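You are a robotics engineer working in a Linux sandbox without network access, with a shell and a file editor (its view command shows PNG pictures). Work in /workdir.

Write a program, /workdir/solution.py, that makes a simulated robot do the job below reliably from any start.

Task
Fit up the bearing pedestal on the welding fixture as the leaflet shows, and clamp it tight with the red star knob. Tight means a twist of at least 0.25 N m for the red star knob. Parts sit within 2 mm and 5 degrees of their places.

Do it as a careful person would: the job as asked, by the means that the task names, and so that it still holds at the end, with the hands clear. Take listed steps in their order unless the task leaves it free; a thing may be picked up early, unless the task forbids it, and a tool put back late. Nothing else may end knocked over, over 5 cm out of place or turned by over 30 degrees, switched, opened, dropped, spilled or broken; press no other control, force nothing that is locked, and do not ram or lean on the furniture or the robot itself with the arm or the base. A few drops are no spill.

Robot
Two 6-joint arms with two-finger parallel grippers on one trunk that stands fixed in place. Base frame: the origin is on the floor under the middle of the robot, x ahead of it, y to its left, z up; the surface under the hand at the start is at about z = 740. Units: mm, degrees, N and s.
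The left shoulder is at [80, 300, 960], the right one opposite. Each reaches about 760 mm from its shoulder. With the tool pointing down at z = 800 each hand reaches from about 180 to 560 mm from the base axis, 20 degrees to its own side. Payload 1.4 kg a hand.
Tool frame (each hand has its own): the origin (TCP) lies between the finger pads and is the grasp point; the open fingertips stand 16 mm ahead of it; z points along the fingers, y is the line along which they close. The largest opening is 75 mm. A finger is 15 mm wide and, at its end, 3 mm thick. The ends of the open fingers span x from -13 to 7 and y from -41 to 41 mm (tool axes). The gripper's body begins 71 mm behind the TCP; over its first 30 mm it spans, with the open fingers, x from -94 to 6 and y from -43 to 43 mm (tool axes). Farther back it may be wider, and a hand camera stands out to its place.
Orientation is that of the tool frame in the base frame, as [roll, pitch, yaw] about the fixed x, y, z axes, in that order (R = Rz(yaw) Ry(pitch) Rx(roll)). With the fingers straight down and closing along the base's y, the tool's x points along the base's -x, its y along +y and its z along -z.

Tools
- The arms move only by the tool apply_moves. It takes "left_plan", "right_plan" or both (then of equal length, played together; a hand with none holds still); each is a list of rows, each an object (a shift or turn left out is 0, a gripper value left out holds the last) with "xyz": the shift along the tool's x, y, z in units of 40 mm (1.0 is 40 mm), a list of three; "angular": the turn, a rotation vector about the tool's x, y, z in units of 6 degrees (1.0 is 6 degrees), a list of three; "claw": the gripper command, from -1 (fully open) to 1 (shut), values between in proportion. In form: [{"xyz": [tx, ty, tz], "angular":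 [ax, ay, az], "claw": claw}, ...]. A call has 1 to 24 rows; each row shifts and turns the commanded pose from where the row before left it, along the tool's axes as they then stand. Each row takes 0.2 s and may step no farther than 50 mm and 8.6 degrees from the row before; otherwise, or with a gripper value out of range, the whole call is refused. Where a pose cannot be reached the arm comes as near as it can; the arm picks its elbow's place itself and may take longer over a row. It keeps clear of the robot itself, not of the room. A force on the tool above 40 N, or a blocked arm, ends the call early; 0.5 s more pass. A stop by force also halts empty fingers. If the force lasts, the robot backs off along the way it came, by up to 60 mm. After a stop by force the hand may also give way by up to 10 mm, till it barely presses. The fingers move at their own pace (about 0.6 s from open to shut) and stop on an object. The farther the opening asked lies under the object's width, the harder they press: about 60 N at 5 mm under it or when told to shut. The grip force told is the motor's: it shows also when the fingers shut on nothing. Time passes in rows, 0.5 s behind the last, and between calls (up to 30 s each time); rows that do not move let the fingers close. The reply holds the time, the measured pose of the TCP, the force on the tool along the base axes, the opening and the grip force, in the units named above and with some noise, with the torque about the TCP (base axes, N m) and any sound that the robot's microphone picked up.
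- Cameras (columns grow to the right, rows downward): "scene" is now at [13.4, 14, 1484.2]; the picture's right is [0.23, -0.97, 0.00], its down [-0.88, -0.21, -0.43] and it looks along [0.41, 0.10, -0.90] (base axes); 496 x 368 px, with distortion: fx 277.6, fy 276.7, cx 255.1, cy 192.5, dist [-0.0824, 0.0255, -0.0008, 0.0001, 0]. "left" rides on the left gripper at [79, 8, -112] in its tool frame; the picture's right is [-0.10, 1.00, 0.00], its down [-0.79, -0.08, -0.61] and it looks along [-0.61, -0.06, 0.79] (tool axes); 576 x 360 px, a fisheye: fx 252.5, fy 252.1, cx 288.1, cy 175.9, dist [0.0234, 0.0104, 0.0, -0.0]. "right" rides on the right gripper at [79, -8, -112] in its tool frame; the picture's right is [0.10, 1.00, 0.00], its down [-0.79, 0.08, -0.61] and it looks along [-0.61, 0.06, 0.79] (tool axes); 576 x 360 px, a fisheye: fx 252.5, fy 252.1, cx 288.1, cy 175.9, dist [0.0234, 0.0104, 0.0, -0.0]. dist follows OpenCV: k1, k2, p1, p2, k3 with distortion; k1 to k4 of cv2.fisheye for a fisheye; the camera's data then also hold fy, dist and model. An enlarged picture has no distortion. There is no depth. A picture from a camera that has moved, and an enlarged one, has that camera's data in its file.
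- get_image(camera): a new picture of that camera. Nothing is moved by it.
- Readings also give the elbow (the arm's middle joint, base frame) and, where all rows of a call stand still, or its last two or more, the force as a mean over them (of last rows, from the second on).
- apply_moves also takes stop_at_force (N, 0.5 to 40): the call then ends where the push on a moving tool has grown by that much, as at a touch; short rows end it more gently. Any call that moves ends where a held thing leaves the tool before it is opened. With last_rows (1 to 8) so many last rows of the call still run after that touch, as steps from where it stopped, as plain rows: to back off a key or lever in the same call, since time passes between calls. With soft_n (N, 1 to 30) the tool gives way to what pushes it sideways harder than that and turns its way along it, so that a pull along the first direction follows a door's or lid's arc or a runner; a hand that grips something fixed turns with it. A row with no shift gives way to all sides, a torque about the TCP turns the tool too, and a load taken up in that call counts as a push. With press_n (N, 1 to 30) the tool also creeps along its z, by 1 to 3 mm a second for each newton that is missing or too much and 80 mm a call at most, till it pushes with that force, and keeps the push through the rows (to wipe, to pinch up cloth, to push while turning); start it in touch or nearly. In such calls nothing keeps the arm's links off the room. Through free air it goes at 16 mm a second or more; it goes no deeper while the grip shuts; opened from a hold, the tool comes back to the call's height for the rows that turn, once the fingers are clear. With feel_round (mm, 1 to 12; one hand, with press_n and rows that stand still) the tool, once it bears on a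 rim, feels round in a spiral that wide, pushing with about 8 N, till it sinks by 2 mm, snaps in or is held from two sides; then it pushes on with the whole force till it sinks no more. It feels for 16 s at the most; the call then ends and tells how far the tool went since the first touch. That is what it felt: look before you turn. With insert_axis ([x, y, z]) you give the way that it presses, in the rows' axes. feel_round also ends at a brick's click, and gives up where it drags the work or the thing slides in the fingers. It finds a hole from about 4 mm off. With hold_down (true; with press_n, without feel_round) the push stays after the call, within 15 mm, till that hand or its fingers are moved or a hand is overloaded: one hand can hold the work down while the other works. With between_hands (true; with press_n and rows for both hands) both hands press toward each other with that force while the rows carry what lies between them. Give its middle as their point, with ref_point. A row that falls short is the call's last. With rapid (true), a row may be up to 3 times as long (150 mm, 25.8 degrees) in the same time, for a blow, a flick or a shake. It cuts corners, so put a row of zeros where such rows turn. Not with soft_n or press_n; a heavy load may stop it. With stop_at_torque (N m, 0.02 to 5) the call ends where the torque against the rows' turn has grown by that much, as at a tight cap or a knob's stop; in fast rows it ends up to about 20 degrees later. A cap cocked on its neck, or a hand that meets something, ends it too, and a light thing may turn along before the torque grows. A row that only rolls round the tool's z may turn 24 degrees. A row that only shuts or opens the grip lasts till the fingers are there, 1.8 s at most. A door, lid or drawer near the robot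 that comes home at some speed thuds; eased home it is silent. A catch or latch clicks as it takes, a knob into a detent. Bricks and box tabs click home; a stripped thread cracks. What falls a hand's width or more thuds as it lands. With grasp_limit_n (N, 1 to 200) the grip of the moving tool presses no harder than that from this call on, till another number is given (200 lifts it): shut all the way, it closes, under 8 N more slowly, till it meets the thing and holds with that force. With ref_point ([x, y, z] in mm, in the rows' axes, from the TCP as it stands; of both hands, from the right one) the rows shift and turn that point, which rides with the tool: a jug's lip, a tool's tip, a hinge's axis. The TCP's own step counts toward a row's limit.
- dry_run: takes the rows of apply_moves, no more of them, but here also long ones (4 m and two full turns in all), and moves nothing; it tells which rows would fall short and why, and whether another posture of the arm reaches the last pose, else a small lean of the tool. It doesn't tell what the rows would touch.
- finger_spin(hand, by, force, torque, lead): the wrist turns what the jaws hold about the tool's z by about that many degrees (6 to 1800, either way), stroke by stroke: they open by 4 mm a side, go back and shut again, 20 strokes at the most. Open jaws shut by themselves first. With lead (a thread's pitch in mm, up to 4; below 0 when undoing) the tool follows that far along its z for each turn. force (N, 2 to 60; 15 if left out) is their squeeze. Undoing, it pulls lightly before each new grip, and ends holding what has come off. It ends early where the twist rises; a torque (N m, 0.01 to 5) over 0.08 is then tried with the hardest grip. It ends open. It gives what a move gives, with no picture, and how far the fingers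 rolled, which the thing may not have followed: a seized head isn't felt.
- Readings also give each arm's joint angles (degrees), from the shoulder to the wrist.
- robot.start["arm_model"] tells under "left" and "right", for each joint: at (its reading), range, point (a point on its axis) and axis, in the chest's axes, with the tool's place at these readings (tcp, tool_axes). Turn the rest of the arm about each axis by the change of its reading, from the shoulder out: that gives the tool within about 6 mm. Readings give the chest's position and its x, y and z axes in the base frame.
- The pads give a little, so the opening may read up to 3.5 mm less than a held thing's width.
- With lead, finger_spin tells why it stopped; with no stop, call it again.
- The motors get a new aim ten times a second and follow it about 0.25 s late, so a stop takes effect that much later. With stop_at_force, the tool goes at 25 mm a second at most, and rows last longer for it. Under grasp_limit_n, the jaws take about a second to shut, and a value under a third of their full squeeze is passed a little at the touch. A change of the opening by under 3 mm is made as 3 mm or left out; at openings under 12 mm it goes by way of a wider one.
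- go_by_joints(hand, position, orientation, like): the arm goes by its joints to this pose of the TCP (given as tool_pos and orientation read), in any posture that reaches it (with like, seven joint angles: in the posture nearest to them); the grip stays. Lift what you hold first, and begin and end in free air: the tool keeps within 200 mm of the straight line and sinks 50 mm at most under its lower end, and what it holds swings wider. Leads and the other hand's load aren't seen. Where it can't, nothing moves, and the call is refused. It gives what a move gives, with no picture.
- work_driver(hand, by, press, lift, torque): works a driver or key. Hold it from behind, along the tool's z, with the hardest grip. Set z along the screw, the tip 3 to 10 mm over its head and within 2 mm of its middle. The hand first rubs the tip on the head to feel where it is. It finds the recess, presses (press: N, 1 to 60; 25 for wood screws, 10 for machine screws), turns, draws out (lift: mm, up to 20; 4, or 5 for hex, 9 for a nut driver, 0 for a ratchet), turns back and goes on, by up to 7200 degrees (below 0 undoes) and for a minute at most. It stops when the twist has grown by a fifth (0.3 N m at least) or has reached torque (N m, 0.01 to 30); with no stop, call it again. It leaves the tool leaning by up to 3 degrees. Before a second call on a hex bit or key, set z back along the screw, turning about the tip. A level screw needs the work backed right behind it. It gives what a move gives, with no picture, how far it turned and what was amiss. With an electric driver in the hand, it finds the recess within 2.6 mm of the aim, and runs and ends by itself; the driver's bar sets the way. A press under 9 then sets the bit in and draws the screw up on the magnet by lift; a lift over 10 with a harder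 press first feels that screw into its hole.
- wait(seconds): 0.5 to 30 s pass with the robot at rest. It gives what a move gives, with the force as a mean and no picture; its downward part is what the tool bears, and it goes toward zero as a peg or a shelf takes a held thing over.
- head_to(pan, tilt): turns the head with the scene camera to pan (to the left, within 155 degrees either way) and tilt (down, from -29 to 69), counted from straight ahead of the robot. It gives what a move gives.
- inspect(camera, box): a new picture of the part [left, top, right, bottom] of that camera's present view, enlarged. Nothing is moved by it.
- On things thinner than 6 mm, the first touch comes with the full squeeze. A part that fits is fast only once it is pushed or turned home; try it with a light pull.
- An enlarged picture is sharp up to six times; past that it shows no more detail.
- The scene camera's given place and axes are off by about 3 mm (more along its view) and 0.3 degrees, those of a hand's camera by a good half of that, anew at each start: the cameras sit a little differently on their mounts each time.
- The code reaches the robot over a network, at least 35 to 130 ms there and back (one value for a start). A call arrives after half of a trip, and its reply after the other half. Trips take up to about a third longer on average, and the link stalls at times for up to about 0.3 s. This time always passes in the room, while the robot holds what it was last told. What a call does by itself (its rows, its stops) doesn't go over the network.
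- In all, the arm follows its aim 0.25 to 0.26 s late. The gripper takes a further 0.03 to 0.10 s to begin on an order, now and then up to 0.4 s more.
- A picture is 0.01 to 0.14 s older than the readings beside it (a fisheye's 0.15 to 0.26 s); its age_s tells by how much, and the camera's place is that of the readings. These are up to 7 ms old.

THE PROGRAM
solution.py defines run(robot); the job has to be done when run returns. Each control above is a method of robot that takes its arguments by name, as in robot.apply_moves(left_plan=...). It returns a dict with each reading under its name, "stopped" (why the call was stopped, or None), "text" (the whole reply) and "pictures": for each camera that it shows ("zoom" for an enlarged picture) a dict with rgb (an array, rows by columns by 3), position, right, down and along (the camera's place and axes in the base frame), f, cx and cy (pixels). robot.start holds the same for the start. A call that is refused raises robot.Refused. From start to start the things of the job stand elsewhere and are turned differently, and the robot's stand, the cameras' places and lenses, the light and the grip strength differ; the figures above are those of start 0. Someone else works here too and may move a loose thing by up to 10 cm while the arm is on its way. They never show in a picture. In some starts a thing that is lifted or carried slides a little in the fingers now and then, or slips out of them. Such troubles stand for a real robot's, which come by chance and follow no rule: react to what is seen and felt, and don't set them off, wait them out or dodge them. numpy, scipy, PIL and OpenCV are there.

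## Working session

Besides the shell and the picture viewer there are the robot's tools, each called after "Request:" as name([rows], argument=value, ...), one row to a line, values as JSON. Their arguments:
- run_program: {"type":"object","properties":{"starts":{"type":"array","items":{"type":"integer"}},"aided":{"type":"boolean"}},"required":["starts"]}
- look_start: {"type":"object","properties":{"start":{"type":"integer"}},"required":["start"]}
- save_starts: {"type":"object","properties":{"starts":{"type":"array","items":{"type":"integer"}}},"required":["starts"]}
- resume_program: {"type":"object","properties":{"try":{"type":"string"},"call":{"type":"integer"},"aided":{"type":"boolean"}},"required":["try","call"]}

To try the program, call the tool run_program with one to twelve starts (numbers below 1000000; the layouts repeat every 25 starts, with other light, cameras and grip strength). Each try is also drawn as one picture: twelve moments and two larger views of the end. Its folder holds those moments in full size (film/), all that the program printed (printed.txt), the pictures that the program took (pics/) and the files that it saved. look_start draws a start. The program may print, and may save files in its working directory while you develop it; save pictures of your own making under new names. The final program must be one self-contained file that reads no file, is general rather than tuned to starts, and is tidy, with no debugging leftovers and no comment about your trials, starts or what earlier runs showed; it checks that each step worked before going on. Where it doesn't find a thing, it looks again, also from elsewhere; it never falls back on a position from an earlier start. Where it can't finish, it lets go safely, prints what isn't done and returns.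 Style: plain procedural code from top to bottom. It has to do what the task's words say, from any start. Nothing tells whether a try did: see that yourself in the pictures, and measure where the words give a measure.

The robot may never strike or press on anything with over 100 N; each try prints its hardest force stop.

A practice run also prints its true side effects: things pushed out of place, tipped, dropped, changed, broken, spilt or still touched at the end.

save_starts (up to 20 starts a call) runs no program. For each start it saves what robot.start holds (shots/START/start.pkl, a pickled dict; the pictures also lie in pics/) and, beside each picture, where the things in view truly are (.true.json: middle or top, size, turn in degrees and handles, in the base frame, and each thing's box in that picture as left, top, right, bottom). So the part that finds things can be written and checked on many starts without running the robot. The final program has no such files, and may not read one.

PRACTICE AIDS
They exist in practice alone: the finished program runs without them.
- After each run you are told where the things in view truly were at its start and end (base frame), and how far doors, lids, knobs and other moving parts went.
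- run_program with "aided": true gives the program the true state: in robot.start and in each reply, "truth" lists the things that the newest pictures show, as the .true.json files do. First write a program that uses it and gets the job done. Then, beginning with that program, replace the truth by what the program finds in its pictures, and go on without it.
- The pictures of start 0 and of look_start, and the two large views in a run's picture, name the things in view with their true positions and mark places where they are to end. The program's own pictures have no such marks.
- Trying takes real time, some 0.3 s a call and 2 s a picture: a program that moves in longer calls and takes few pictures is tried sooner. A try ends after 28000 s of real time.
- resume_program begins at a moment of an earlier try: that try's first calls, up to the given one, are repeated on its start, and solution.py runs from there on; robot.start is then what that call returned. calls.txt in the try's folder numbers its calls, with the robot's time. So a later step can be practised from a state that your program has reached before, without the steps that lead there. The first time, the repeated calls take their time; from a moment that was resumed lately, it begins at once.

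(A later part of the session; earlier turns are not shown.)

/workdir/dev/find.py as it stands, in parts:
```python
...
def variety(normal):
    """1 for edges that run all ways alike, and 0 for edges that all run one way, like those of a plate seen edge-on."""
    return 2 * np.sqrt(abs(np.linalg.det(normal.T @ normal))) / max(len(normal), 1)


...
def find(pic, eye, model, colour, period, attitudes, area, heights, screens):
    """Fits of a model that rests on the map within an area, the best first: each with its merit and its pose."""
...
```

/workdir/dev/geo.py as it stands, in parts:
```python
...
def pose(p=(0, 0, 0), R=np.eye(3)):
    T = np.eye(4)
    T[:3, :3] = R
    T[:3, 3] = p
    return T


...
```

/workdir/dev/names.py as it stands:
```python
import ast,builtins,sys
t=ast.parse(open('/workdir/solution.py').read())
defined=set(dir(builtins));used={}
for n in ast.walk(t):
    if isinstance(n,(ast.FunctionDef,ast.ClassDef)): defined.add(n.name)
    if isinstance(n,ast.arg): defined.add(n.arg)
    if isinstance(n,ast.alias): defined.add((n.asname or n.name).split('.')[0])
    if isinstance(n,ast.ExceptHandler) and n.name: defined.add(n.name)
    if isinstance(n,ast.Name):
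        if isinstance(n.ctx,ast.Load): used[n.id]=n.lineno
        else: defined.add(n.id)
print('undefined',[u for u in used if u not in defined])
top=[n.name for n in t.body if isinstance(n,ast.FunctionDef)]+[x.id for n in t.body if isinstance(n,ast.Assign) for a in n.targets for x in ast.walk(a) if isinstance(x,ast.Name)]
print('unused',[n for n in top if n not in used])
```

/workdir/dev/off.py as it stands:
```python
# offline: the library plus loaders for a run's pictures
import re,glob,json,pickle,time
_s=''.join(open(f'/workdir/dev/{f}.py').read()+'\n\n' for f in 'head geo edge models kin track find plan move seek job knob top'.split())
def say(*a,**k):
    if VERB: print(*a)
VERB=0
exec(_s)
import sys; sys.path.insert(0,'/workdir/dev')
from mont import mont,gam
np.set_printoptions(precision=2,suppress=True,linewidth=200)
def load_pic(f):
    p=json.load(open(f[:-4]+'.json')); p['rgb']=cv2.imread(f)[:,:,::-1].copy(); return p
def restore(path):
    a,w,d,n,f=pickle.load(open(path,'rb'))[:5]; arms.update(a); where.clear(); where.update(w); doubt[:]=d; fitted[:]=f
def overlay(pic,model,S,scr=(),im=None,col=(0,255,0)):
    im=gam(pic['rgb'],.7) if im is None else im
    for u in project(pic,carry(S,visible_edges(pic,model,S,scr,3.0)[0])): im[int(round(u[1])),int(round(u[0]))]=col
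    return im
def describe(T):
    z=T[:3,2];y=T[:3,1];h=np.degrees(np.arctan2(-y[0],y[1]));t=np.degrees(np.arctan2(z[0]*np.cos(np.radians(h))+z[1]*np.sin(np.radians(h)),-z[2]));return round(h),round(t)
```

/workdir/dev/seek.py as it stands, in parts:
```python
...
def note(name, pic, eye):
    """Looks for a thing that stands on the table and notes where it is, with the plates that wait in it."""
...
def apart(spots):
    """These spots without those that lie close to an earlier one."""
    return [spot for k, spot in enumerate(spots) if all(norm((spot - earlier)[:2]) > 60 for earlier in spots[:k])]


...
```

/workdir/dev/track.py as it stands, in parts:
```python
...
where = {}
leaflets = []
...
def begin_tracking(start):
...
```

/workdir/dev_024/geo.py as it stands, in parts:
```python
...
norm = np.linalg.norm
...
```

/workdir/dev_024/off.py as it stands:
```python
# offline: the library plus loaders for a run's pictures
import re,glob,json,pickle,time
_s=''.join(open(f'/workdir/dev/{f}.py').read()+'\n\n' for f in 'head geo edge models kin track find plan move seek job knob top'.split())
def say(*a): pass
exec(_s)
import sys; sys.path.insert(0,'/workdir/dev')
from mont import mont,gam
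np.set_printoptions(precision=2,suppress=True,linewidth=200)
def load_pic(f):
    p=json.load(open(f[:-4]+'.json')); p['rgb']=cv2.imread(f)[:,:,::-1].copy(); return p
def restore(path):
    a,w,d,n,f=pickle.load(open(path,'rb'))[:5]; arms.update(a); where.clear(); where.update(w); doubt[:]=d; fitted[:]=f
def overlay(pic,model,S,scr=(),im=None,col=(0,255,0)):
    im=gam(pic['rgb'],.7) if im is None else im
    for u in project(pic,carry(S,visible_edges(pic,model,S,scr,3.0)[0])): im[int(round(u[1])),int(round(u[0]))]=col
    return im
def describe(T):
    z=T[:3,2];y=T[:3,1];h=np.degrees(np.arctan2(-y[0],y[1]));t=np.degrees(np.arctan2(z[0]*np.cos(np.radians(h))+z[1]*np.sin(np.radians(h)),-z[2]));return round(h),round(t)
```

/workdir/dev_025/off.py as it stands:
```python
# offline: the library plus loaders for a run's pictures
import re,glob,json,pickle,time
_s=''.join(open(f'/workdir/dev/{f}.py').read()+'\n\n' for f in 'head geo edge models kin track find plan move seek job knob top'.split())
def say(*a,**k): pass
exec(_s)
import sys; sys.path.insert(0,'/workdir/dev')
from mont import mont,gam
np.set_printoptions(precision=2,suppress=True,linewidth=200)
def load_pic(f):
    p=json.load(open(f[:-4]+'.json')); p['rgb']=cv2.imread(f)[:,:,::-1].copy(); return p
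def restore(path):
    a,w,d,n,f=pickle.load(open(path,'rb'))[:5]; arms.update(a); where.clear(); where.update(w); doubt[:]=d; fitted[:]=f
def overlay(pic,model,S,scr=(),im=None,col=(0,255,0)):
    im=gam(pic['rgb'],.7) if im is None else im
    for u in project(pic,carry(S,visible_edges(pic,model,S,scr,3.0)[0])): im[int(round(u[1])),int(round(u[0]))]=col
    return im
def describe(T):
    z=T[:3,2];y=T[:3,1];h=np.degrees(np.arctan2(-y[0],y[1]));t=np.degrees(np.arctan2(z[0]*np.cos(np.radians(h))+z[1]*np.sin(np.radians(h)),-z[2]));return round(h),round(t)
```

View /tmp/a.png

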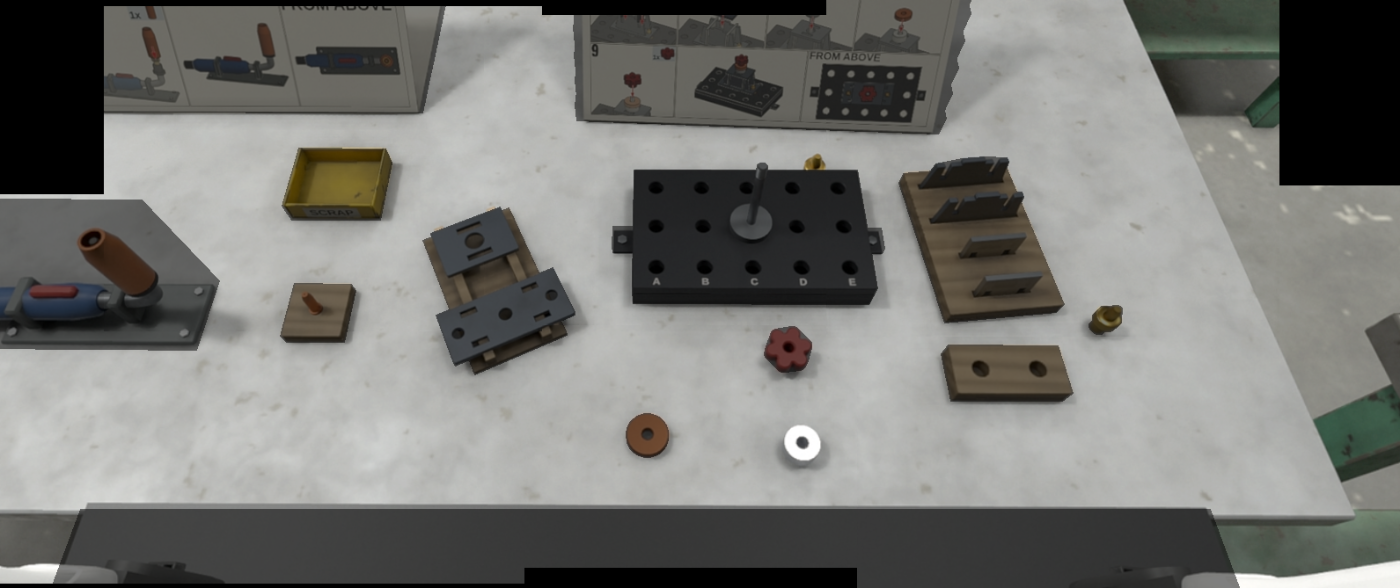

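```bash
cd /workdir; grep -n "spot " runs/032_start19/printed.txt | head -20; diff <(sed -n '/^def find(/,/^    return sorted/p' dev_033/find.py) <(sed -n '/^def find(/,/^    return sorted/p' dev/find.py); cat dev/edge.py
```

```text
1:[10] spot fixture [1.11, 0.6, 0.6] [ 475.61 -112.    775.68   89.74]
2:[10] spot rack [1.08, 0.65, 0.43] [ 474.3  -363.61  740.44  -84.47]
3:[10] spot rest [0.98, 0.51, 0.36] [419.93 162.48 740.26 -64.56]
4:[10] spot pin holder [1.05, 0.64, 0.45] [ 318.85 -356.58  739.95   89.85]
5:[10] spot tip holder [1.04, 1.04, 1.03] [386.85 339.26 739.87  89.64]
6:[10] spot tray [0.91, 0.82, 0.65] [546.63 349.16 739.62  90.02]
7:[10] spot knob [0.89, 0.73, 0.4] [ 341.   -142.56  739.83   38.57]
8:[10] spot pad [1.13, 0.4, 0.21] [258.19  -1.97 740.05  -0.21]
9:[10] spot first pin [0.98, 0.93, 0.32] [ 564.07 -193.75  739.62   -0.07]
10:[10] spot second pin [0.93, 0.36, 0.29] [ 373.26 -469.17  740.1    -0.04]
11:[10] spot boss [1.02, 0.42, 0.31] [ 246.07 -146.45  740.01   -0.24]
1c1
< def find(pic, eye, model, colour, period, attitudes, area, heights, screens, free):
---
> def find(pic, eye, model, colour, period, attitudes, area, heights, screens):
5c5
<     spots = likely_spots(pic, eye, colour, size, step, area, heights, free)
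---
>     spots, free = likely_spots(pic, eye, colour, size, step, area, heights), pic["free"]
8c8,10
<     guesses, body = [], edge_points(model, size / 12)
---
>     # A part that touches a thin wall may seem to reach over it, so the map is also tried without such walls.
>     floors = [heights, cv2.erode(cv2.morphologyEx(heights, cv2.MORPH_OPEN, np.ones((11, 11))), np.ones((5, 5)))]
>     guesses, body, props = [], edge_points(model, size / 12), widened(heights, round(size / 14)) + np.float32(size / 14)
13,14c15
<             places, borne = in_batches(lambda some: settled(carry(lying, body), some, heights, size / 14), spots)
<             places = places[borne]
---
>             places, = in_batches(lambda some: settled(carry(lying, body), some, floors, props), spots)
18c19
<                 points, along = (a[::len(a) // 70 + 1] for a in visible_edges(pic, model, seen_as, (), size / 25, -999)[:2])
---
>                 points, along = (a[::len(a) // 70 + 1] for a in visible_edges(pic, model, seen_as, (), size / 25, -999))
21c22
<                 found.append((score.max(), strength[score.argmax()], pose(here[score.argmax()]) @ lying))
---
>                 found.append((score.max() * variety(normal) ** 0.5, strength[score.argmax()], pose(here[score.argmax()]) @ lying))
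# ---------------------------------------------------------------- solids
# A model is a list of prisms. A prism holds its edges, with the normals of the
# two faces that meet there, and a raster of its cross-section for hiding.

RASTER = 4.0


def circle(r, x=0.0, y=0.0, n=48):
    a = np.arange(n) * 2 * np.pi / n
    return np.column_stack([x + r * np.cos(a), y + r * np.sin(a)])


def oblong(w, d, x=0.0, y=0.0):
    return np.array([[-w, -d], [w, -d], [w, d], [-w, d]]) / 2 + (x, y)


def mirrored(half):
    """Closed outline from its right half, listed from the bottom up."""
    half = np.array(half, float)
    return np.vstack([half, half[::-1] * (-1, 1)])


def prism(outline, z0, z1, holes=(), tapered=None, frame=np.eye(4), rims=(1, 1), bores=True):
    core = outline if tapered is None else tapered
    edges = []
    for k, loop in enumerate([outline] + [h[::-1] for h in holes]):
        n = len(loop)
        low = np.column_stack([loop, np.full(n, z0)])
        top = np.column_stack([loop if k else core, np.full(n, z1)])
        side = unit(np.cross(np.roll(low, -1, 0) - low, top - low))
        before = np.roll(side, 1, 0)
        up = np.tile([0.0, 0.0, 1.0], (n, 1))
        sharp = np.ones((n, 1))
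        if rims[1]:
            edges.append(np.hstack([top, np.roll(top, -1, 0), side, up, sharp]))
        if k == 0 or bores:
            if rims[0]:
                edges.append(np.hstack([low, np.roll(low, -1, 0), side, -up, sharp]))
            edges.append(np.hstack([low, top, side, before, (side * before).sum(1, keepdims=True) < 0.3]))
    e = np.vstack(edges)
    R = frame[:3, :3]
    e = np.hstack([carry(frame, e[:, :3]), carry(frame, e[:, 3:6]), e[:, 6:9] @ R.T, e[:, 9:12] @ R.T, e[:, 12:]])
    lo, hi = core.min(0), core.max(0)
    section = np.zeros(np.ceil((hi - lo) * RASTER).astype(int)[::-1] + 2, np.uint8)
    cv2.fillPoly(section, [np.round((p - lo) * RASTER).astype(np.int32) for p in [core, *holes]], 1)
    section = cv2.erode(section, np.ones((3, 3)), borderValue=0)
    return dict(edges=e, into=inv(frame), lo=np.r_[lo, z0] + 0.15, hi=np.r_[hi, z1] - 0.15, section=section)


def placed(model, T):
    """The model moved by T."""
    R = T[:3, :3]
    moved = []
    for s in model:
        e = s["edges"]
        e = np.hstack([carry(T, e[:, :3]), carry(T, e[:, 3:6]), e[:, 6:9] @ R.T, e[:, 9:12] @ R.T, e[:, 12:]])
        moved.append(dict(s, edges=e, into=s["into"] @ inv(T)))
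    return moved


def edge_points(model, spacing):
    """Points about so far apart along the model's sharp edges."""
    e = np.vstack([solid["edges"] for solid in model])
    e = e[e[:, 12] > 0]
    length = norm(e[:, 3:6] - e[:, :3], axis=1)
    total = np.cumsum(length)
    at = np.arange(0, total[-1], spacing)
    k = np.searchsorted(total, at)
    return e[k, 3:6] + ((total[k] - at) / length[k])[:, None] * (e[k, :3] - e[k, 3:6])


def inside(solid, q):
    """Whether points, given in the solid's own frame, lie in its cross-section."""
    cell = np.round((q[..., :2] - solid["lo"][:2] + 0.15) * RASTER).astype(int)
    h, w = solid["section"].shape
    return solid["section"][np.clip(cell[..., 1], 0, h - 1), np.clip(cell[..., 0], 0, w - 1)] > 0


def hidden(solids, eye, points):
    out = np.zeros(len(points), bool)
    for s in solids:
        p = carry(s["into"], points)
        d = carry(s["into"], eye) - p + 1e-9
        a, b = (s["lo"] - p) / d, (s["hi"] - p) / d
        near = np.maximum(np.minimum(a, b).max(1), 0.0)
        far = np.minimum(np.maximum(a, b).min(1), 1.0)
        k = np.flatnonzero((near < far) & ~out)
        if len(k):
            t = near[k, None] + (far - near)[k, None] * np.linspace(0, 1, 20)
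            out[k] = inside(s, p[k, None] + t[..., None] * d[k, None]).any(1)
    return out


def visible_edges(pic, model, seen_as, screens=(), spacing=5.0, margin=3):
    """Points on the model's visible edges, with the edges' directions.

    seen_as is the model's pose in the camera's frame; screens are solids in that frame."""
    eye = inv(seen_as)[:3, 3]
    e = np.vstack([s["edges"] for s in model])
    view = unit(eye - (e[:, :3] + e[:, 3:6]) / 2)
    f1, f2 = (view * e[:, 6:9]).sum(1), (view * e[:, 9:12]).sum(1)
    ids = np.flatnonzero(np.where(e[:, 12] > 0, np.maximum(f1, f2) > 0, f1 * f2 < 0))
    a, b = e[ids, :3], e[ids, 3:6]
    length = norm(project(pic, carry(seen_as, a)) - project(pic, carry(seen_as, b)), axis=1)
    total = np.cumsum(np.minimum(length, 1500))
    at = np.arange(spacing / 2, total[-1], spacing)
    k = np.searchsorted(total, at)
    part = 1 - (total[k] - at) / np.minimum(length, 1500)[k]
    points, along = a[k] + part[:, None] * (b - a)[k], unit(b - a)[k]
    P = carry(seen_as, points)
    uv = project(pic, P)
    h, w = pic["rgb"].shape[:2]
    ok = (P[:, 2] > 10) & (uv > margin).all(1) & (uv < (w - 1 - margin, h - 1 - margin)).all(1)
    ok[ok] = ~hidden(model, eye, points[ok])
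    ok[ok] = ~hidden(screens, np.zeros(3), P[ok])
    return points[ok], along[ok]


def telling_edges(pic, model, seen_as, screens, spacing=5.0):
    """The visible edges, less those that fall where the picture is marked as showing something else."""
    points, along = visible_edges(pic, model, seen_as, screens, spacing)
    u, v = np.round(project(pic, carry(seen_as, points))).astype(int).T
    keep = pic["free"][v, u] > 0 if "free" in pic else slice(None)
    return points[keep], along[keep]


# ---------------------------------------------------------------- fitting models to pictures


def tones(pic):
    """The picture, smoothed, on a scale where dark and bright edges count alike."""
    if "tones" not in pic:
        pic["tones"] = cv2.GaussianBlur(np.sqrt(pic["rgb"] + np.float32(6)), (0, 0), 0.8)
    return pic["tones"]


def across(pic, seen_as, points, along):
    uv = project(pic, carry(seen_as, points))
    t = unit(project(pic, carry(seen_as, points + 0.1 * along)) - uv)
    return uv, np.column_stack([-t[:, 1], t[:, 0]])


def levers(pic, seen_as, points, uv, normal):
    """How far edge points move across their edges for a step of the pose."""
    moved = [project(pic, carry(nudged(seen_as, d), points)) - uv for d in 0.01 * np.eye(6)]
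    return np.column_stack([(m * normal).sum(1) * 100 for m in moved])


def worth(J):
    """Weights under which the few edge points that alone fix some part of the pose count for more."""
    own = ((J @ np.linalg.inv(J.T @ J + np.eye(6))) * J).sum(1)
    return own + 0.5 * own.mean()


def edge_profile(pic, uv, normal, reach):
    """Strength of the step in tone at each whole pixel along the normals."""
    s = np.arange(-reach - 1, reach + 2, dtype=np.float32)
    tangent = normal[:, ::-1] * (1, -1)
    total = 0
    for side in (-2, 0, 2):
        at = ((uv + side * tangent)[:, None] + s[None, :, None] * normal[:, None]).astype(np.float32)
        total = total + cv2.remap(tones(pic), at, None, cv2.INTER_LINEAR, borderMode=cv2.BORDER_REPLICATE)
    return norm(total[:, 2:] - total[:, :-2], axis=2) / 3


def nearest_edges(pic, uv, normal, reach, floor=0.35):
    """Offset to the likeliest picture edge along each normal, and its weight."""
    g = edge_profile(pic, uv, normal, reach + 1)
    left, mid, right = g[:, :-2], g[:, 1:-1], g[:, 2:]
    s = np.arange(-reach, reach + 1)
    peak = (mid >= left) & (mid > right) & (mid > floor)
    merit = peak * mid / (mid + 3 * floor) / (1 + (s / (0.6 * reach)) ** 2)
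    i, k = np.arange(len(uv)), merit.argmax(1)
    bend = np.minimum(left[i, k] - 2 * mid[i, k] + right[i, k], -1e-6)
    offset = s[k] + np.clip(0.5 * (left[i, k] - right[i, k]) / bend, -0.5, 0.5)
    return offset, peak[i, k] * mid[i, k] / (mid[i, k] + 2 * floor)


def edge_maps(pic, slack):
    """For eight directions: how surely, in per cent, an edge of that direction lies within slack pixels."""
    if "sharp maps" not in pic:
        xx, xy, yy = np.zeros((3, *pic["rgb"].shape[:2]), np.float32)
        for channel in range(3):
            t = cv2.GaussianBlur(tones(pic)[..., channel], (0, 0), 0.6)
            gx, gy = cv2.Sobel(t, -1, 1, 0) / 4, cv2.Sobel(t, -1, 0, 1) / 4
            xx, xy, yy = xx + gx * gx, xy + gx * gy, yy + gy * gy
        pic["sharp maps"] = []
        for a in np.arange(8) * np.pi / 8:
            c, s = float(np.cos(a)), float(np.sin(a))
            power = np.maximum(c * c * xx + 2 * c * s * xy + s * s * yy, 0)
            m = np.maximum(np.sqrt(power) - 2 * np.sqrt(np.maximum(xx + yy - power, 0)) - 0.25, 0)
            pic["sharp maps"].append(np.round(250 * m / (m + 0.5)).astype(np.uint8))
    if ("maps", slack) not in pic:
        disc, around = cv2.getStructuringElement(cv2.MORPH_ELLIPSE, (2 * slack - 1,) * 2), (8 * slack + 15,) * 2
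        wide = (cv2.GaussianBlur(cv2.dilate(m, disc) / np.float32(2.5), (0, 0), 0.5 * slack + 0.3) for m in pic["sharp maps"])
        pic["maps", slack] = np.array([np.round(m - 0.6 * cv2.blur(m, around)).astype(np.int8) for m in wide])
    return pic["maps", slack]


def edge_score(maps, uv, normal, weights=None):
    """For each row of pixels, how well edges with these normals lie there."""
    way = np.round(np.arctan2(normal[..., 1], normal[..., 0]) * 8 / np.pi).astype(int) % 8
    u, v = np.round(uv).astype(int).transpose(2, 0, 1)
    _, h, w = maps.shape
    seen = (u >= 0) & (u < w) & (v >= 0) & (v < h)
    return np.average(maps[way, v.clip(0, h - 1), u.clip(0, w - 1)] * seen, 1, weights) / 100


def try_steps(pic, slack, guess, steps, points, along, weights):
    """For each step from the guess: how well these edge points then lie on edges, and the pixels of a few of them."""
    R = guess[:3, :3] @ Rotation.from_rotvec(steps[:, 3:], degrees=True).as_matrix()
    P = points @ R.transpose(0, 2, 1) + carry(guess, steps[:, :3])[:, None]
    at = project(pic, P)
    t = project(pic, P + 0.1 * along @ R.transpose(0, 2, 1)) - at
    return edge_score(edge_maps(pic, slack), at, t[..., ::-1] * (-1, 1), weights), at[:, ::10].copy()


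def search(pic, model, guess, spread, screens=(), keep=3):
    """The poses near guess that best lay the model's edges on the picture's.

    spread is the guess's covariance along and about the model's axes."""
    points, along = telling_edges(pic, model, guess, screens)
    if len(points) < 12:
        return [guess]
    points, along = points[::len(points) // 200 + 1], along[::len(points) // 200 + 1]
    uv, normal = across(pic, guess, points, along)
    root = np.linalg.cholesky(spread + 1e-8 * np.eye(6))
    wander = max(norm(project(pic, carry(nudged(guess, r), points)) - uv, axis=1).mean() for r in root.T)
    if wander < 1.5:
        return [guess]
    rng, weights = np.random.default_rng(0), worth(levers(pic, guess, points, uv, normal))
    z = rng.normal(size=(int(np.clip(200 * wander, 600, 4000)), 6)) * 1.3
    z[0] = 0
    for slack in [s for s in (10, 6, 3) if s < wander * 0.7] + [2, 1]:
        x = z @ root.T
        score, marks = in_batches(lambda steps: try_steps(pic, slack, guess, steps, points, along, weights), x)
        order = np.argsort(0.003 * (z * z).sum(1) - score)
        best = []
        while len(order) and len(best) < 12:
            best.append(order[0])
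            order = order[norm(marks[order] - marks[order[0]], axis=2).mean(1) > 1.5 * slack]
        found = [nudged(guess, x[k]) for k in best[:keep]]
        sizes = rng.choice([0.3, 0.6, 1.2], size=(len(best), 120, 1)) * min(slack / wander, 0.6)
        sizes[:, 0] = 0
        z = (z[best][:, None] + sizes * rng.normal(size=(len(best), 120, 6))).reshape(-1, 6)
    return found


def step_between(A, B):
    """The step that nudges A into B."""
    D = inv(A) @ B
    return np.r_[D[:3, 3], turn_vector(D[:3, :3])]


def refine(pics, model, start, guess, spread, screens=(), reaches=(6, 4, 3, 2, 2)):
    """Fits the model to pictures taken from one place.

    Returns its pose, the information that the edges gave on it, and the share of its edges found."""
    S, prior = start, np.linalg.inv(spread + 1e-8 * np.eye(6))
    info, share = np.zeros((6, 6)), 0.0
    for n, reach in enumerate(reaches):
        if n % 2 == 0:
            samples = [telling_edges(pic, model, S, screens, 4.0) for pic in pics]
        rows, misses, weights = [], [], []
        for pic, (points, along) in zip(pics, samples):
            if len(points):
                uv, normal = across(pic, S, points, along)
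                offset, weight = nearest_edges(pic, uv, normal, reach)
                rows.append(levers(pic, S, points, uv, normal))
                misses.append(offset)
                weights.append(weight)
        if sum(map(len, misses)) < 12:
            return S, np.zeros((6, 6)), 0.0
        J, miss, weight = np.vstack(rows), np.concatenate(misses), np.concatenate(weights)
        pull, x = step_between(S, guess), np.zeros(6)
        for _ in range(6):
            w = weight / (1 + ((miss - J @ x) / (0.3 * reach)) ** 2) * min(1.0, 12 / np.sqrt(len(miss))) * 0.5
            info = (J.T * w) @ J
            x = np.linalg.solve(info + prior, (J.T * w) @ miss + prior @ pull)
        S = nudged(S, x)
        share = np.average((weight > 0) & (np.abs(miss - J @ x) < 1.2), weights=worth(J))
    return S, info, share


def locate(pics, model, guess, spread, screens=()):
    """Searches the first picture for the model and refines the best finds on all."""
    fits = [refine(pics, model, S, guess, spread, screens) for S in search(pics[0], model, guess, spread, screens)]
    prior = np.linalg.inv(spread + 1e-8 * np.eye(6))
    return max(fits, key=lambda f: f[2] - 0.004 * step_between(guess, f[0]) @ prior @ step_between(guess, f[0]))


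def adjoint(T):
    """Turns a step in the frame T into the same step in the outer frame."""
    R, (x, y, z) = T[:3, :3], T[:3, 3]
    lever = np.radians([[0, -z, y], [z, 0, -x], [-y, x, 0]])
    return np.block([[R, lever @ R], [np.zeros((3, 3)), R]])


def spread_of(shift, angle, about=np.eye(4)):
    """Covariance of a pose that may be off by these shifts and angles in the frame about."""
    A = adjoint(about) * np.r_[np.broadcast_to(shift, 3), np.broadcast_to(angle, 3)]
    return A @ A.T
```

```bash
cd /workdir; cat > /tmp/l19b.py <<'E'
exec(open('/workdir/dev/off.py').read())
begin_tracking(pickle.load(open('/workdir/shots/0/start.pkl','rb')))
VERB=1
od=distinct
def distinct(finds,size,count):
    if SHOW: print([(round(f[0],2),round(float(f[1]),2),f[-1][:2,3].round().tolist()) for f in od(finds,size,12)])
    return od(finds,size,count)
for d in sys.argv[1:]:
    d='/workdir/runs/'+d
    sv=sorted(glob.glob(d+'/survey_*.pkl'),key=lambda f:int(f.split('_')[-1][:-4]));cp=sorted(glob.glob(d+'/cp_*.pkl'),key=lambda f:int(f.split('_')[-1][:-4]))
    pic,eye,_=pickle.load(open(sv[0],'rb'));w=pickle.load(open(cp[0],'rb'))[1]
    pic={k:pic[k] for k in ('rgb','f','cx','cy')};where.clear();leaflets.clear()
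    for name in ("fixture", "rack", "rest", "pin holder", "tip holder", "tray", "knob", "pad", "first pin", "second pin", "boss"):
        SHOW='pin' in name and 'holder' not in name
        note(name,pic,eye)
    print({n:w[n][:3,3] for n in w if 'pin' in n})
E
OMP_NUM_THREADS=1 python3 /tmp/l19b.py 032_start19; cat dev/plan.py | sed -n 1,110p
```

```text
spot fixture [1.11, 0.61, 0.59] [ 475.61 -112.    775.68   89.74]
spot rack [1.08, 0.64, 0.59] [ 474.34 -363.64  740.4   -84.47]
spot rest [0.98, 0.51, 0.35] [419.99 162.48 740.18 -64.54]
spot pin holder [1.05, 0.68, 0.62] [ 318.85 -356.58  739.95   89.85]
spot tip holder [1.04, 1.04, 1.03] [386.85 339.26 739.87  89.64]
spot tray [0.91, 0.82, 0.74] [546.69 349.27 739.54  89.99]
spot knob [0.89, 0.49, 0.46] [ 340.79 -142.52  740.03   38.56]
spot pad [1.13, 0.43, 0.13] [258.19  -1.97 740.05  -0.21]
[(np.float64(0.51), 0.58, [374.0, -470.0]), (np.float64(0.29), 0.01, [242.0, -144.0]), (np.float64(0.11), 0.0, [360.0, 308.0])]
spot first pin [0.93, 0.53, 0.32] [ 373.43 -469.51  739.82   -0.02]
[(np.float64(0.29), 0.01, [242.0, -144.0]), (np.float64(0.14), 0.01, [360.0, -450.0]), (np.float64(0.11), 0.0, [360.0, 308.0])]
spot second pin [0.53, 0.32, 0.23] [360.89 309.35 740.32  -0.05]
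spot boss [1.02, 0.44, 0.34] [ 246.07 -146.45  740.01   -0.24]
{'pin holder': array([ 318.85, -356.58,  740.  ]), 'first pin': array([ 564.07, -193.75,  740.  ]), 'second pin': array([ 373.26, -469.17,  740.  ])}
# ---------------------------------------------------------------- planning

MAP_CORNER, MAP_SIZE = np.array([-200.0, -1000.0]), (1200, 2000)
LIFT = 45.0


def upper_faces(solid):
    """The corners of a solid, or, where its outline stands on end, those of each face that looks up."""
    if abs(solid["into"][2, 2]) > 0.3:
        return [corners_of(solid)]
    e = solid["edges"]
    depth = solid["into"][2, :3] * (solid["hi"][2] - solid["lo"][2] + 0.3)
    rims = e[(e[:, 8] > 0.05) & (np.abs(e[:, 9:12] @ unit(depth)) > 0.99)]
    return [np.array([a, b, a - inward, b - inward])
            for a, b, inward in zip(rims[:, :3], rims[:, 3:6], rims[:, 9:12] * norm(depth))]


def relief(solids):
    """The height of these solids and the table, in cells of one millimetre."""
    heights = np.full(MAP_SIZE, TABLE, np.float32)
    for P in sorted((face for solid in solids for face in upper_faces(solid)), key=lambda P: P[:, 2].max()):
        cells = np.round(P[:, :2] - MAP_CORNER).astype(np.int32)
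        cv2.fillConvexPoly(heights, cv2.convexHull(cells[:, ::-1].copy()), float(P[:, 2].max()))
    return heights


def height_map(*left_out):
    """The height of everything that a hand has to keep clear of."""
    held = [arm["holds"] for arm in arms.values()]
    return relief(solids_except(*left_out, *held) + STAND_BERTH + fittings())


def widened(heights, margin):
    return cv2.dilate(heights, cv2.getStructuringElement(cv2.MORPH_ELLIPSE, (2 * margin + 1, 2 * margin + 1)))


def headroom(heights, poses, points):
    """For each tool pose, how far the lowest of its points keeps above the map."""
    room = []
    for T in np.array_split(poses.astype(np.float32), len(poses) // 500 + 1):
        P = points @ T[:, :3, :3].transpose(0, 2, 1) + T[:, None, :3, 3]
        room.append((P[..., 2] - height_at(heights, P)).min(1))
    return np.concatenate(room)


def grips(at, heading, width, tips, tilts, cost=0.0, plays=(8, 3), rolls=(0,)):
    """Ways to pinch a part at a point, with the fingertips reaching down to the height tips."""
    z = np.arange(16, -25, -0.5)
    x0, x1 = finger_section(z)[:2]
    outline = np.column_stack([np.r_[x0, x1, np.linspace(x0[0], x1[0], 20)], np.zeros(2 * len(z) + 20), np.r_[z, z, [16] * 20]])
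    found = []
    for tilt in tilts:
        swung = carry(tool_pose((0, 0, 0), 0, tilt), outline)
        rise = swung[:, 2].min() + at[2] - tips
        band = swung[np.abs(swung[:, 2] - rise) < 0.6, 0]
        level = tool_pose((-(band.min() + band.max()) / 2, 0, -rise), 0, tilt)
        found += [dict(tool=flat_pose(*at, heading) @ pose(R=turn((roll, 0, 0))) @ level, width=width,
                       opening=min(width + 2 * play, 75), cost=cost + ((tilt - 10) / 25) ** 2 + 0.7 * k + abs(roll) / 2)
                  for k, play in enumerate(plays) for roll in rolls]
    return found


FORWARD, ANY_TILT = range(0, 51, 5), range(-30, 51, 5)
PIN_GRIPS = grips((0, 0, 23), 0, 24, 18.5, FORWARD) + grips((0, 0, 35), 0, 12, 30, FORWARD, 5)
SIDE_PLATE_GRIPS = grips((0, 0, 49), 90, 47, 43.5, FORWARD, plays=(1.2,))
WEB_GRIPS = ([g for tips in (35, 38, 40) for g in grips((0, 0, tips / 2 + 24), 0, 6, tips, ANY_TILT, 3 + (tips - 35) / 4, (3.3,))]
             + grips((0, 0, 38), 90, 58, 26, ANY_TILT, 0, (6,)))


def plate_grips(offsets):
    return [g for x in offsets for tips, cost, rolls in ((-7, 0, (0, -6, 6)), (1, 2, (0,)))
            for g in grips((x, 0, 3.5), 0, 58, tips, range(-30, 56, 5), cost + abs(x) / 25, (7,), rolls)]


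GRIPS = {
    "first pin": PIN_GRIPS, "second pin": PIN_GRIPS, "foot plate": plate_grips((-56, -48, -17, -10, 0, 10, 17, 48, 56)),
    "first side plate": SIDE_PLATE_GRIPS, "second side plate": SIDE_PLATE_GRIPS,
    "first web": WEB_GRIPS, "second web": WEB_GRIPS, "top plate": plate_grips((-10, 0, 10)),
    "boss": grips((0, 0, 15), 0, 34, 7.5, FORWARD) + grips((0, 0, 18), 0, 34, 14, FORWARD, 2),
    "pad": grips((0, 0, 6.5), 0, 40, 2, FORWARD),
    "knob": grips((0, 0, 19.5), 0, 42, 7, FORWARD, plays=(12, 6)) + grips((0, 0, 22), 0, 42, 15, FORWARD, 2, (12, 6)),
}

# Where a part can be pinched, however it lies: a point, the line along which the fingers close,
# the part's width there, and the play that the open fingers get.
X, Y, Z = np.eye(3)
PIN_PINCHES = [((0, 0, 22), X, 24, 7)]
SIDE_PLATE_PINCHES = ([((0, 0, 48), X, 47, 1.2), ((0, 0, 32.2), Z, 53.5, 6)]
                      + [((x, 0, z), Y, 6, 6) for x, z in ((0, 48), (0, 16), (36, 14), (-36, 14), (36, 44), (-36, 44))])
WEB_PINCHES = ([((0, 0, 36), X, 58, 6), ((0, 0, 14), X, 58, 6), ((0, 0, 24), Z, 48, 6)]
               + [((x, 0, z), Y, 6, 6) for x, z in ((0, 38), (0, 10), (20, 36), (-20, 36))])
PINCHES = {
    "first pin": PIN_PINCHES, "second pin": PIN_PINCHES,
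    "foot plate": ([((x, 0, 3), Y, 58, 6) for x in (-52, -12, 12, 52)]
                   + [((x, y, 3), Z, 6, 6) for x in (-52, 0, 52) for y in (-20, 20)]),
    "first side plate": SIDE_PLATE_PINCHES, "second side plate": SIDE_PLATE_PINCHES,
    "first web": WEB_PINCHES, "second web": WEB_PINCHES,
    "top plate": ([((x, 0, 3), Y, 58, 6) for x in (-25, 0, 25)] + [((x, 0, 3), X, 32, 3) for x in (-24, 24)]
                  + [((x, y, 3), Z, 6, 6) for x in (-28, 28) for y in (-18, 18)]),
    "boss": [((0, 0, 14), X, 34, 7), ((0, 0, 14), X, 34, 2.5)],
    "pad": [((0, 0, 6), X, 40, 7), ((0, 0, 6), X, 40, 2.5)],
    "knob": [((0, 0, 20), turn((0, 0, angle)) @ X, 42.5 if angle % 60 == 30 else 46, play)
             for angle in (0, 15, 30, 45, 60, 90, 120, 150) for play in (7, 2.5)],
}


LOOSE_TILTS = (-40, -35, -25, -10, 5, 20, 30, 35, 40, 45, 50, 55)


def loose_grips(name, T, slips=((0, 0, 0, 0),)):
```

```bash
cd /workdir; cp -r dev dev_035; python3 - <<'E'
p='/workdir/dev/find.py'; s=open(p).read()
s=s.replace('''def distinct(finds''','''def peaks(score, places, apart, count):
    """The indices of so many of the best scores whose places lie at least so far apart."""
    order, best = np.argsort(-score), []
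    while len(order) and len(best) < count:
        best.append(order[0])
        order = order[norm(places[order] - places[order[0]], axis=1) > apart]
    return best


def distinct(finds''')
s=s.replace('''                found.append((score.max() * variety(normal) ** 0.5, strength[score.argmax()], pose(here[score.argmax()]) @ lying))
''','''                found += [(score[k] * variety(normal) ** 0.5, strength[k], pose(here[k]) @ lying)
                          for k in peaks(score, here, size / 2, 3 if level and period == 0 else 1)]
''')
open(p,'w').write(s)
E
OMP_NUM_THREADS=1 python3 /tmp/l19b.py 032_start19; sed -i "s#cp=sorted(glob.glob(d+'/cp_\*.pkl'),key=lambda f:int(f.split('_')\[-1\]\[:-4\]))#cp=sorted([f for f in glob.glob(d+'/cp_*.pkl') if f.split('_')[-1][:-4].isdigit()],key=lambda f:int(f.split('_')[-1][:-4]))#" /tmp/sv.py; grep -n "cp=" /tmp/sv.py; (OMP_NUM_THREADS=1 python3 /tmp/sv.py 0 > /tmp/sv0.txt 2>&1 &  OMP_NUM_THREADS=1 python3 /tmp/sv.py 1 > /tmp/sv1.txt 2>&1; wait); cat /tmp/sv0.txt /tmp/sv1.txt
```

```text
spot fixture [1.11, 0.61, 0.59] [ 475.61 -112.    775.68   89.74]
spot rack [1.08, 0.64, 0.59] [ 474.34 -363.64  740.4   -84.47]
spot rest [0.98, 0.51, 0.35] [419.99 162.48 740.18 -64.54]
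spot pin holder [1.05, 0.68, 0.62] [ 318.85 -356.58  739.95   89.85]
spot tip holder [1.04, 1.04, 1.03] [386.85 339.26 739.87  89.64]
spot tray [0.91, 0.82, 0.74] [546.69 349.27 739.54  89.99]
spot knob [0.89, 0.49, 0.46] [ 340.79 -142.52  740.03   38.56]
spot pad [1.13, 0.43, 0.36] [258.19  -1.97 740.05  -0.21]
[(np.float64(0.51), 0.58, [374.0, -470.0]), (np.float64(0.29), 0.01, [242.0, -144.0]), (np.float64(0.28), 0.27, [564.0, -194.0]), (np.float64(0.24), 0.19, [360.0, -452.0]), (np.float64(0.14), 0.0, [322.0, -144.0]), (np.float64(0.12), 0.21, [388.0, -488.0]), (np.float64(0.11), 0.0, [360.0, 308.0]), (np.float64(0.09), 0.01, [500.0, 290.0]), (np.float64(0.08), 0.01, [582.0, 282.0])]
spot first pin [0.93, 0.89, 0.36] [ 373.43 -469.51  739.82   -0.02]
[(np.float64(0.29), 0.01, [242.0, -144.0]), (np.float64(0.28), 0.27, [564.0, -194.0]), (np.float64(0.14), 0.0, [322.0, -144.0]), (np.float64(0.14), 0.01, [360.0, -450.0]), (np.float64(0.11), 0.0, [360.0, 308.0]), (np.float64(0.1), 0.01, [558.0, 290.0]), (np.float64(0.1), 0.01, [648.0, -640.0]), (np.float64(0.09), 0.01, [500.0, 290.0]), (np.float64(0.09), 0.0, [224.0, -638.0])]
spot second pin [0.89, 0.33, 0.32] [ 563.2  -193.45  739.86   -0.05]
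spot boss [1.02, 0.44, 0.33] [ 246.07 -146.45  740.01   -0.24]
{'pin holder': array([ 318.85, -356.58,  740.  ]), 'first pin': array([ 564.07, -193.75,  740.  ]), 'second pin': array([ 373.26, -469.17,  740.  ])}
6:    sv=sorted(glob.glob(d+'/survey_*.pkl'),key=lambda f:int(f.split('_')[-1][:-4]));cp=sorted([f for f in glob.glob(d+'/cp_*.pkl') if f.split('_')[-1][:-4].isdigit()],key=lambda f:int(f.split('_')[-1][:-4]))
2 min merit 0.9 {} [  2. 199.   0.] 4 1 4 2 1 3 2 3 2 2 6* 17s
20 min merit 0.84 {} [-45. 164.   3.] 2 1 4 1 1 1 1 2 1 1 3 18s
18 min merit 0.84 {} [-92. 185.   2.] 1 1 4 1 1 1 1 6 2 5 1 19s
10 min merit 0.76 {} [-94. 178.  -0.] 4 3 4 1 1 3 2 7 1 1 1 19s
24 min merit 0.88 {} [ -3. 195.  -1.] 3 1 4 1 1 1 1 2 1 1 1 18s
16 min merit 0.86 {} [-93. 165.  -2.] 2 1 4 1 1 1 1 2 1 1 1 20s
14 min merit 0.78 {} [-13. 192.  -0.] 3 1 4 1 1 1 1 1 1 1 1 19s
6 min merit 0.88 {} [-66. 167.  -1.] 4 2 10 2 1 6 4 6* 2 2 2 19s
4 min merit 0.85 {} [  1. 186.   0.] 1 1 4 1 1 1 1 2 2 12* 5 20s
22 min merit 0.9 {} [-62. 192.  -2.] 1 1 5 1 1 2 2 6* 2 2 1 19s
12 min merit 0.87 {} [-19. 193.   3.] 1 1 4 1 1 1 1 3 1 1 1 19s
8 min merit 0.8 {} [-75. 160.  -2.] 4 1 3 2 2 4 3 2 1 1 1 18s
1 min merit 0.77 {} [-36. 176.   3.] 5 1 4 1 1 1 1 1 5 1 1 18s
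23 min merit 0.9 {} [-147.  136.  -14.] 1 1 4 1 1 1 1 2 1 1 5 17s
15 min merit 0.86 {} [ 36. 182.   2.] 3 1 4 1 1 3 2 6 1 1 1 18s
13 min merit 0.83 {} [-19. 188.   1.] 2 8 4 1 1 3 1 1 1 2 1 20s
11 min merit 0.74 {} [-42. 149.   6.] 1 6 4 1 1 1 1 4 1 1 1 19s
9 min merit 0.83 {} [ -3. 207.   0.] 3 1 10 1 1 3 2 6* 1 1 1 18s
17 min merit 0.87 {} [ 20. 191.   2.] 1 1 6 2 1 3 2 6 3 1 1 20s
7 min merit 0.84 {} [ 26. 191.  -3.] 3 1 5 2 1 3 2 6* 1 2 2 18s
19 min merit 0.89 {} [ 23. 166.  -2.] 1 3 4 1 1 1 1 4 5 2 1 18s
21 min merit 0.58 {'second pin': (False, True)} [-124.  199.    1.] 2 6 1 1 3 2 6* 3 1 2 19s
5 min merit 0.85 {} [ 26. 195.  -0.] 1 1 4 1 1 1 1 2 1 1 1 19s
3 min merit 0.82 {} [ 43. 193.   2.] 2 1 4 1 1 2 1 1 1 1 1 19s
```

```bash
cd /workdir; sed -i 's/def peaks(score, places, apart, count)/def peaks(score, places, spacing, count)/; s/axis=1) > apart\]/axis=1) > spacing]/' dev/find.py; python3 dev/names.py; cat dev/plan.py | sed -n 110,300p
```

```text
undefined []
unused []
def loose_grips(name, T, slips=((0, 0, 0, 0),)):
    """Grips on a part that lies as in the pose T. Each slip shifts them along the part (mm) and turns them a little."""
    up, found = T[2, :3], []
    for at, line, width, play in (pinch for pinch in PINCHES[name] if abs(pinch[1] @ up) < 0.4):
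        x = unit(np.cross(line, up))
        frame = pose(at, np.column_stack([x, line, np.cross(x, line)]))
        choice = [g for heading in (0, 180) for depth, cost in ((8, 2), (4.5, 2.5), (2, 3.5), (0.5, 5))
                  for g in grips((0, 0, 0), heading, width, -depth, LOOSE_TILTS, cost + 3 / play, (play,))]
        for shift, *angles in slips:
            slipped = nudged(frame, (shift, 0, 0, *angles))
            found += [dict(g, tool=slipped @ g["tool"], cost=g["cost"] + abs(shift) + norm(angles) / 2) for g in choice]
    return found


def from_above(name, T, options):
    """Those grips on a part in the pose T to which the fingers can come straight down."""
    return [g for g in options if not hidden(MODEL[name], 1e4 * T[2, :3], carry(g["tool"], hand_points(g["opening"]))).any()]


# The heights over its seat at which a part meets a rim that it has to get past.
RIMS = {"first pin": [16.6], "second pin": [16.6], "foot plate": [STUD_TOP - 10, 17.4], "first side plate": [5.5],
        "second side plate": [5.5], "first web": [48, 23.8], "second web": [48, 23.8], "top plate": [STUD_TOP - 64, 5.5],
        "boss": [STUD_TOP - 64.7, 5.5], "pad": [STUD_TOP - 86.5], "knob": [STUD_TOP - 96.4]}
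# The parts that guide another one, from a height over its seat downward.
SIDE_PLATES = {"first side plate": 48, "second side plate": 48}
HOSTS = {"first side plate": {"foot plate": 6}, "second side plate": {"foot plate": 6}, "first web": SIDE_PLATES,
         "second web": SIDE_PLATES, "top plate": SIDE_PLATES, "boss": {"top plate": 6}}

ALL_ROUND = np.array([flat_pose(0, 0, 0, yaw) for yaw in range(0, 360, 10)])
# Tool poses at which something went wrong.
balked = []


def alike(name):
    """The turns that leave a part looking the same."""
    return ALL_ROUND[::PERIOD[name] // 10 or 1]


def nearest_turn(name, T, to):
    """Of the ways in which a part fits into the place T, the one nearest to another pose."""
    return min(T @ (ALL_ROUND if name == "knob" else alike(name)), key=lambda U: norm(gap(U, to)))


def clearance_maps(name):
    heights = height_map(name)
    return widened(heights, 1), widened(heights, 6)


def access(hand, part_poses, options, rise, maps, tip=8.0):
    """The cost of each grip on the part in each of its poses: infinite where the hand cannot get there.

    The hand must also reach the pose that is higher by rise, for which it may tip by some degrees."""
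    if len(part_poses) > 1 and len(part_poses) * len(options) > 60000:
        return np.vstack([access(hand, half, options, rise, maps, tip) for half in np.array_split(part_poses, 2)])
    held = np.reshape([g["tool"] for g in options], (-1, 4, 4))
    slant, upward = (part_poses[:, 2, :3] @ held[:, :3, k].T for k in (1, 2))
    i, j = np.nonzero((np.abs(slant) < 0.41) & (upward < -0.45))
    tools = part_poses[i] @ held[j]
    upright, leaning = (joints_to_reach(hand, tipped(hand, raised(tools, rise), a))[1] for a in (0.0, tip))
    room = np.minimum(joints_to_reach(hand, tools)[1], np.maximum(upright, np.minimum(leaning, 2.1)))
    cost = np.where(room > 2, 12 / (np.abs(room) + 2) + np.clip(2 - upright, 0, 30) / 10 + 20 * slant[i, j] ** 2, np.inf)
    for T in balked:
        cost += np.maximum(5 - norm(tools[:, :3] - T[:3], axis=1) @ (4, 4, 4, 0.03), 0)
    openings = np.array([g["opening"] for g in options])[j]
    for opening, (heights, girth, fine) in itertools.product(set(openings), zip(maps, (1.0, 1.1), (np.inf, 1.5))):
        k = np.isfinite(cost) & (openings == opening)
        cost[k] += np.where(headroom(heights, tools[k], hand_points(opening) * np.float32([girth, 1, 1])) > 0.4, 0, fine)
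    costs = np.full(slant.shape, np.inf)
    costs[i, j] = cost
    return costs


def seat_access(hand, name, options, maps):
    """The poses that a part may have in its seat, and the cost of each grip there."""
    seats = where["fixture"] @ SEATS[name] @ (ALL_ROUND if name == "knob" else alike(name))
    cost = access(hand, seats, options, RIMS[name][0] + 10, maps, 8.0 if name in ("foot plate", "top plate") else 1.5)
    if name == "knob":
        cost = np.max([np.roll(cost, k, 0) for k in range(7)], 0)
    return seats, cost + 4.0 * (np.arange(len(options)) >= len(GRIPS[name]))


def best_transfer(name, options, maps, stop=None):
    """The cheapest way for one hand to take a part to its seat, or to a stop on the way, without letting go."""
    best = dict(cost=np.inf)
    turns = alike(name)
    for hand in SIDE:
        take = access(hand, where[name] @ turns, options, LIFT, maps)
        if stop is None:
            targets, put = seat_access(hand, name, options, maps)
        else:
            targets, put = stop, access(hand, stop, options, LIFT, maps)
        total = take.min(0) + put.min(0) + [g["cost"] for g in options]
        k = total.argmin()
        if total[k] < best["cost"]:
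            turned = turns[take[:, k].argmin()]
            best = dict(options[k], cost=total[k], hand=hand, tool=turned @ options[k]["tool"],
                        target=targets[put[:, k].argmin()] @ inv(turned), direct=stop is None)
    return best


def home_of(name):
    """A plate's own place in its holder, in a list that is empty for other parts."""
    return [where[holder] @ HOMES[holder][name] for holder in HOMES if name in HOMES[holder] and holder in where]


def bare_spots(name, heights):
    """Places on the table, well spread, where there is most room for a part."""
    radius = size_of(MODEL[name]) * 0.6
    room = cv2.distanceTransform((heights <= TABLE).astype(np.uint8), cv2.DIST_L2, 5)
    spots = carry(where["fixture"], [(x, y, 0) for x in range(-420, 421, 10) for y in np.arange(radius - 270, 150 - radius, 10)])
    spots = spots[(height_at(room, spots) > radius + 10) & (spots[:, 0] > 250) & (spots[:, 0] < 580)]
    chosen = []
    for spot in spots[np.argsort(np.abs(spots[:, 1]) / 20 - height_at(room, spots)), :2]:
        if len(chosen) < 14 and all(norm(spot - other) > 70 for other in chosen):
            chosen.append(spot)
    return chosen


def stands_of(name):
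    """The attitudes in which a part may be set down."""
    return [FLAT] if name in HOMES["rest"] else [FLAT, ROLLED]


def stops_for(name, attitudes, heights):
    """The places where a part can be set down on its way: for each the poses that look alike, and a fee."""
    stops, spots = [(home @ alike(name), 2.0) for home in home_of(name)], bare_spots(name, heights)
    for attitude in attitudes[name in HOMES["rack"]:]:
        level = abs(attitude[2, 2]) > 0.999
        lying = centred(MODEL[name], attitude) @ alike(name)
        lying = lying[np.abs(lying[:, 2, 0]) < 0.01] if PERIOD[name] != 60 or level else lying[::3]
        stops += [(flat_pose(*spot, TABLE, yaw) @ lying, 2.0 if level else 4.0)
                  for spot in spots for yaw in range(0, max(PERIOD[name], 1) if level else 360, 20)]
    return stops


def grips_as_it_lies(name, maps):
    """The best grips that a hand can get on a part where it lies: square ones if there are enough, else skewed ones too."""
    found = []
    for slips in ([(shift, 0, 0, 0) for shift in (0, -3.5, 3.5)],
                  itertools.product([0], (0, -7, 7), (-2, 2), (-3.5, 3.5))):
        options = loose_grips(name, where[name], list(slips))
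        cost = np.min([access(hand, where[name] @ alike(name), options, LIFT, maps) for hand in SIDE], (0, 1))
        found += from_above(name, where[name], list(itertools.compress(options, np.isfinite(cost))))
        if len(found) > 10:
            break
    return found


def plan_transfer(name):
    """How to take a part to its seat, or else to the first of some stops where it gets turned or changes hands."""
    maps = clearance_maps(name)
    best = best_transfer(name, GRIPS[name], maps)
    if best["cost"] < 9:
        return best
    attitudes = stands_of(name) if lean_of(where[name]) > 10 else [FLAT]
    options = GRIPS[name] + grips_as_it_lies(name, maps) + [g for T in attitudes for g in from_above(name, T, loose_grips(name, T))]
    stops, fees = zip(*stops_for(name, attitudes, maps[0]))
    firsts, base = np.cumsum([0, *map(len, stops)])[:-1], np.array([g["cost"] for g in options])
    here = np.array([access(hand, where[name] @ alike(name), options, LIFT, maps).min(0) for hand in SIDE])
    there = np.array([np.minimum.reduceat(access(hand, np.vstack(stops), options, LIFT, maps), firsts) for hand in SIDE])
    onward = np.array([seat_access(hand, name, options, maps)[1].min(0) for hand in SIDE])
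    for _ in range(4):
        to_go = fees + (there + (base + onward)[:, None]).min((0, 2))
        onward = np.minimum(onward, (there + to_go[:, None]).min(1))
    total = to_go + (there + (base + here)[:, None]).min((0, 2))
    best = best_transfer(name, options, maps)
    return best_transfer(name, options, maps, stops[total.argmin()]) if total.min() < best["cost"] else best


def resting_place(hand):
    """Where a hand can set down what it holds, if need be from a finger's length above the table."""
    name = arms[hand]["holds"]
    maps = clearance_maps(name)
    stops = stops_for(name, ATTITUDES[name], maps[0])
    poses, fees = np.vstack([stop for stop, _ in stops]), np.concatenate([[fee] * len(stop) for stop, fee in stops])
    grip = dict(arms[hand]["grip"], tool=inv(where[name]))
    cost = fees + np.minimum(*(access(hand, raised(poses, h), [grip], 20, maps)[:, 0] + h for h in (1, 15)))
    if not np.isfinite(cost.min()):
        raise Setback(f"there is no place to set the {name} down")
    return poses[cost.argmin()]
```

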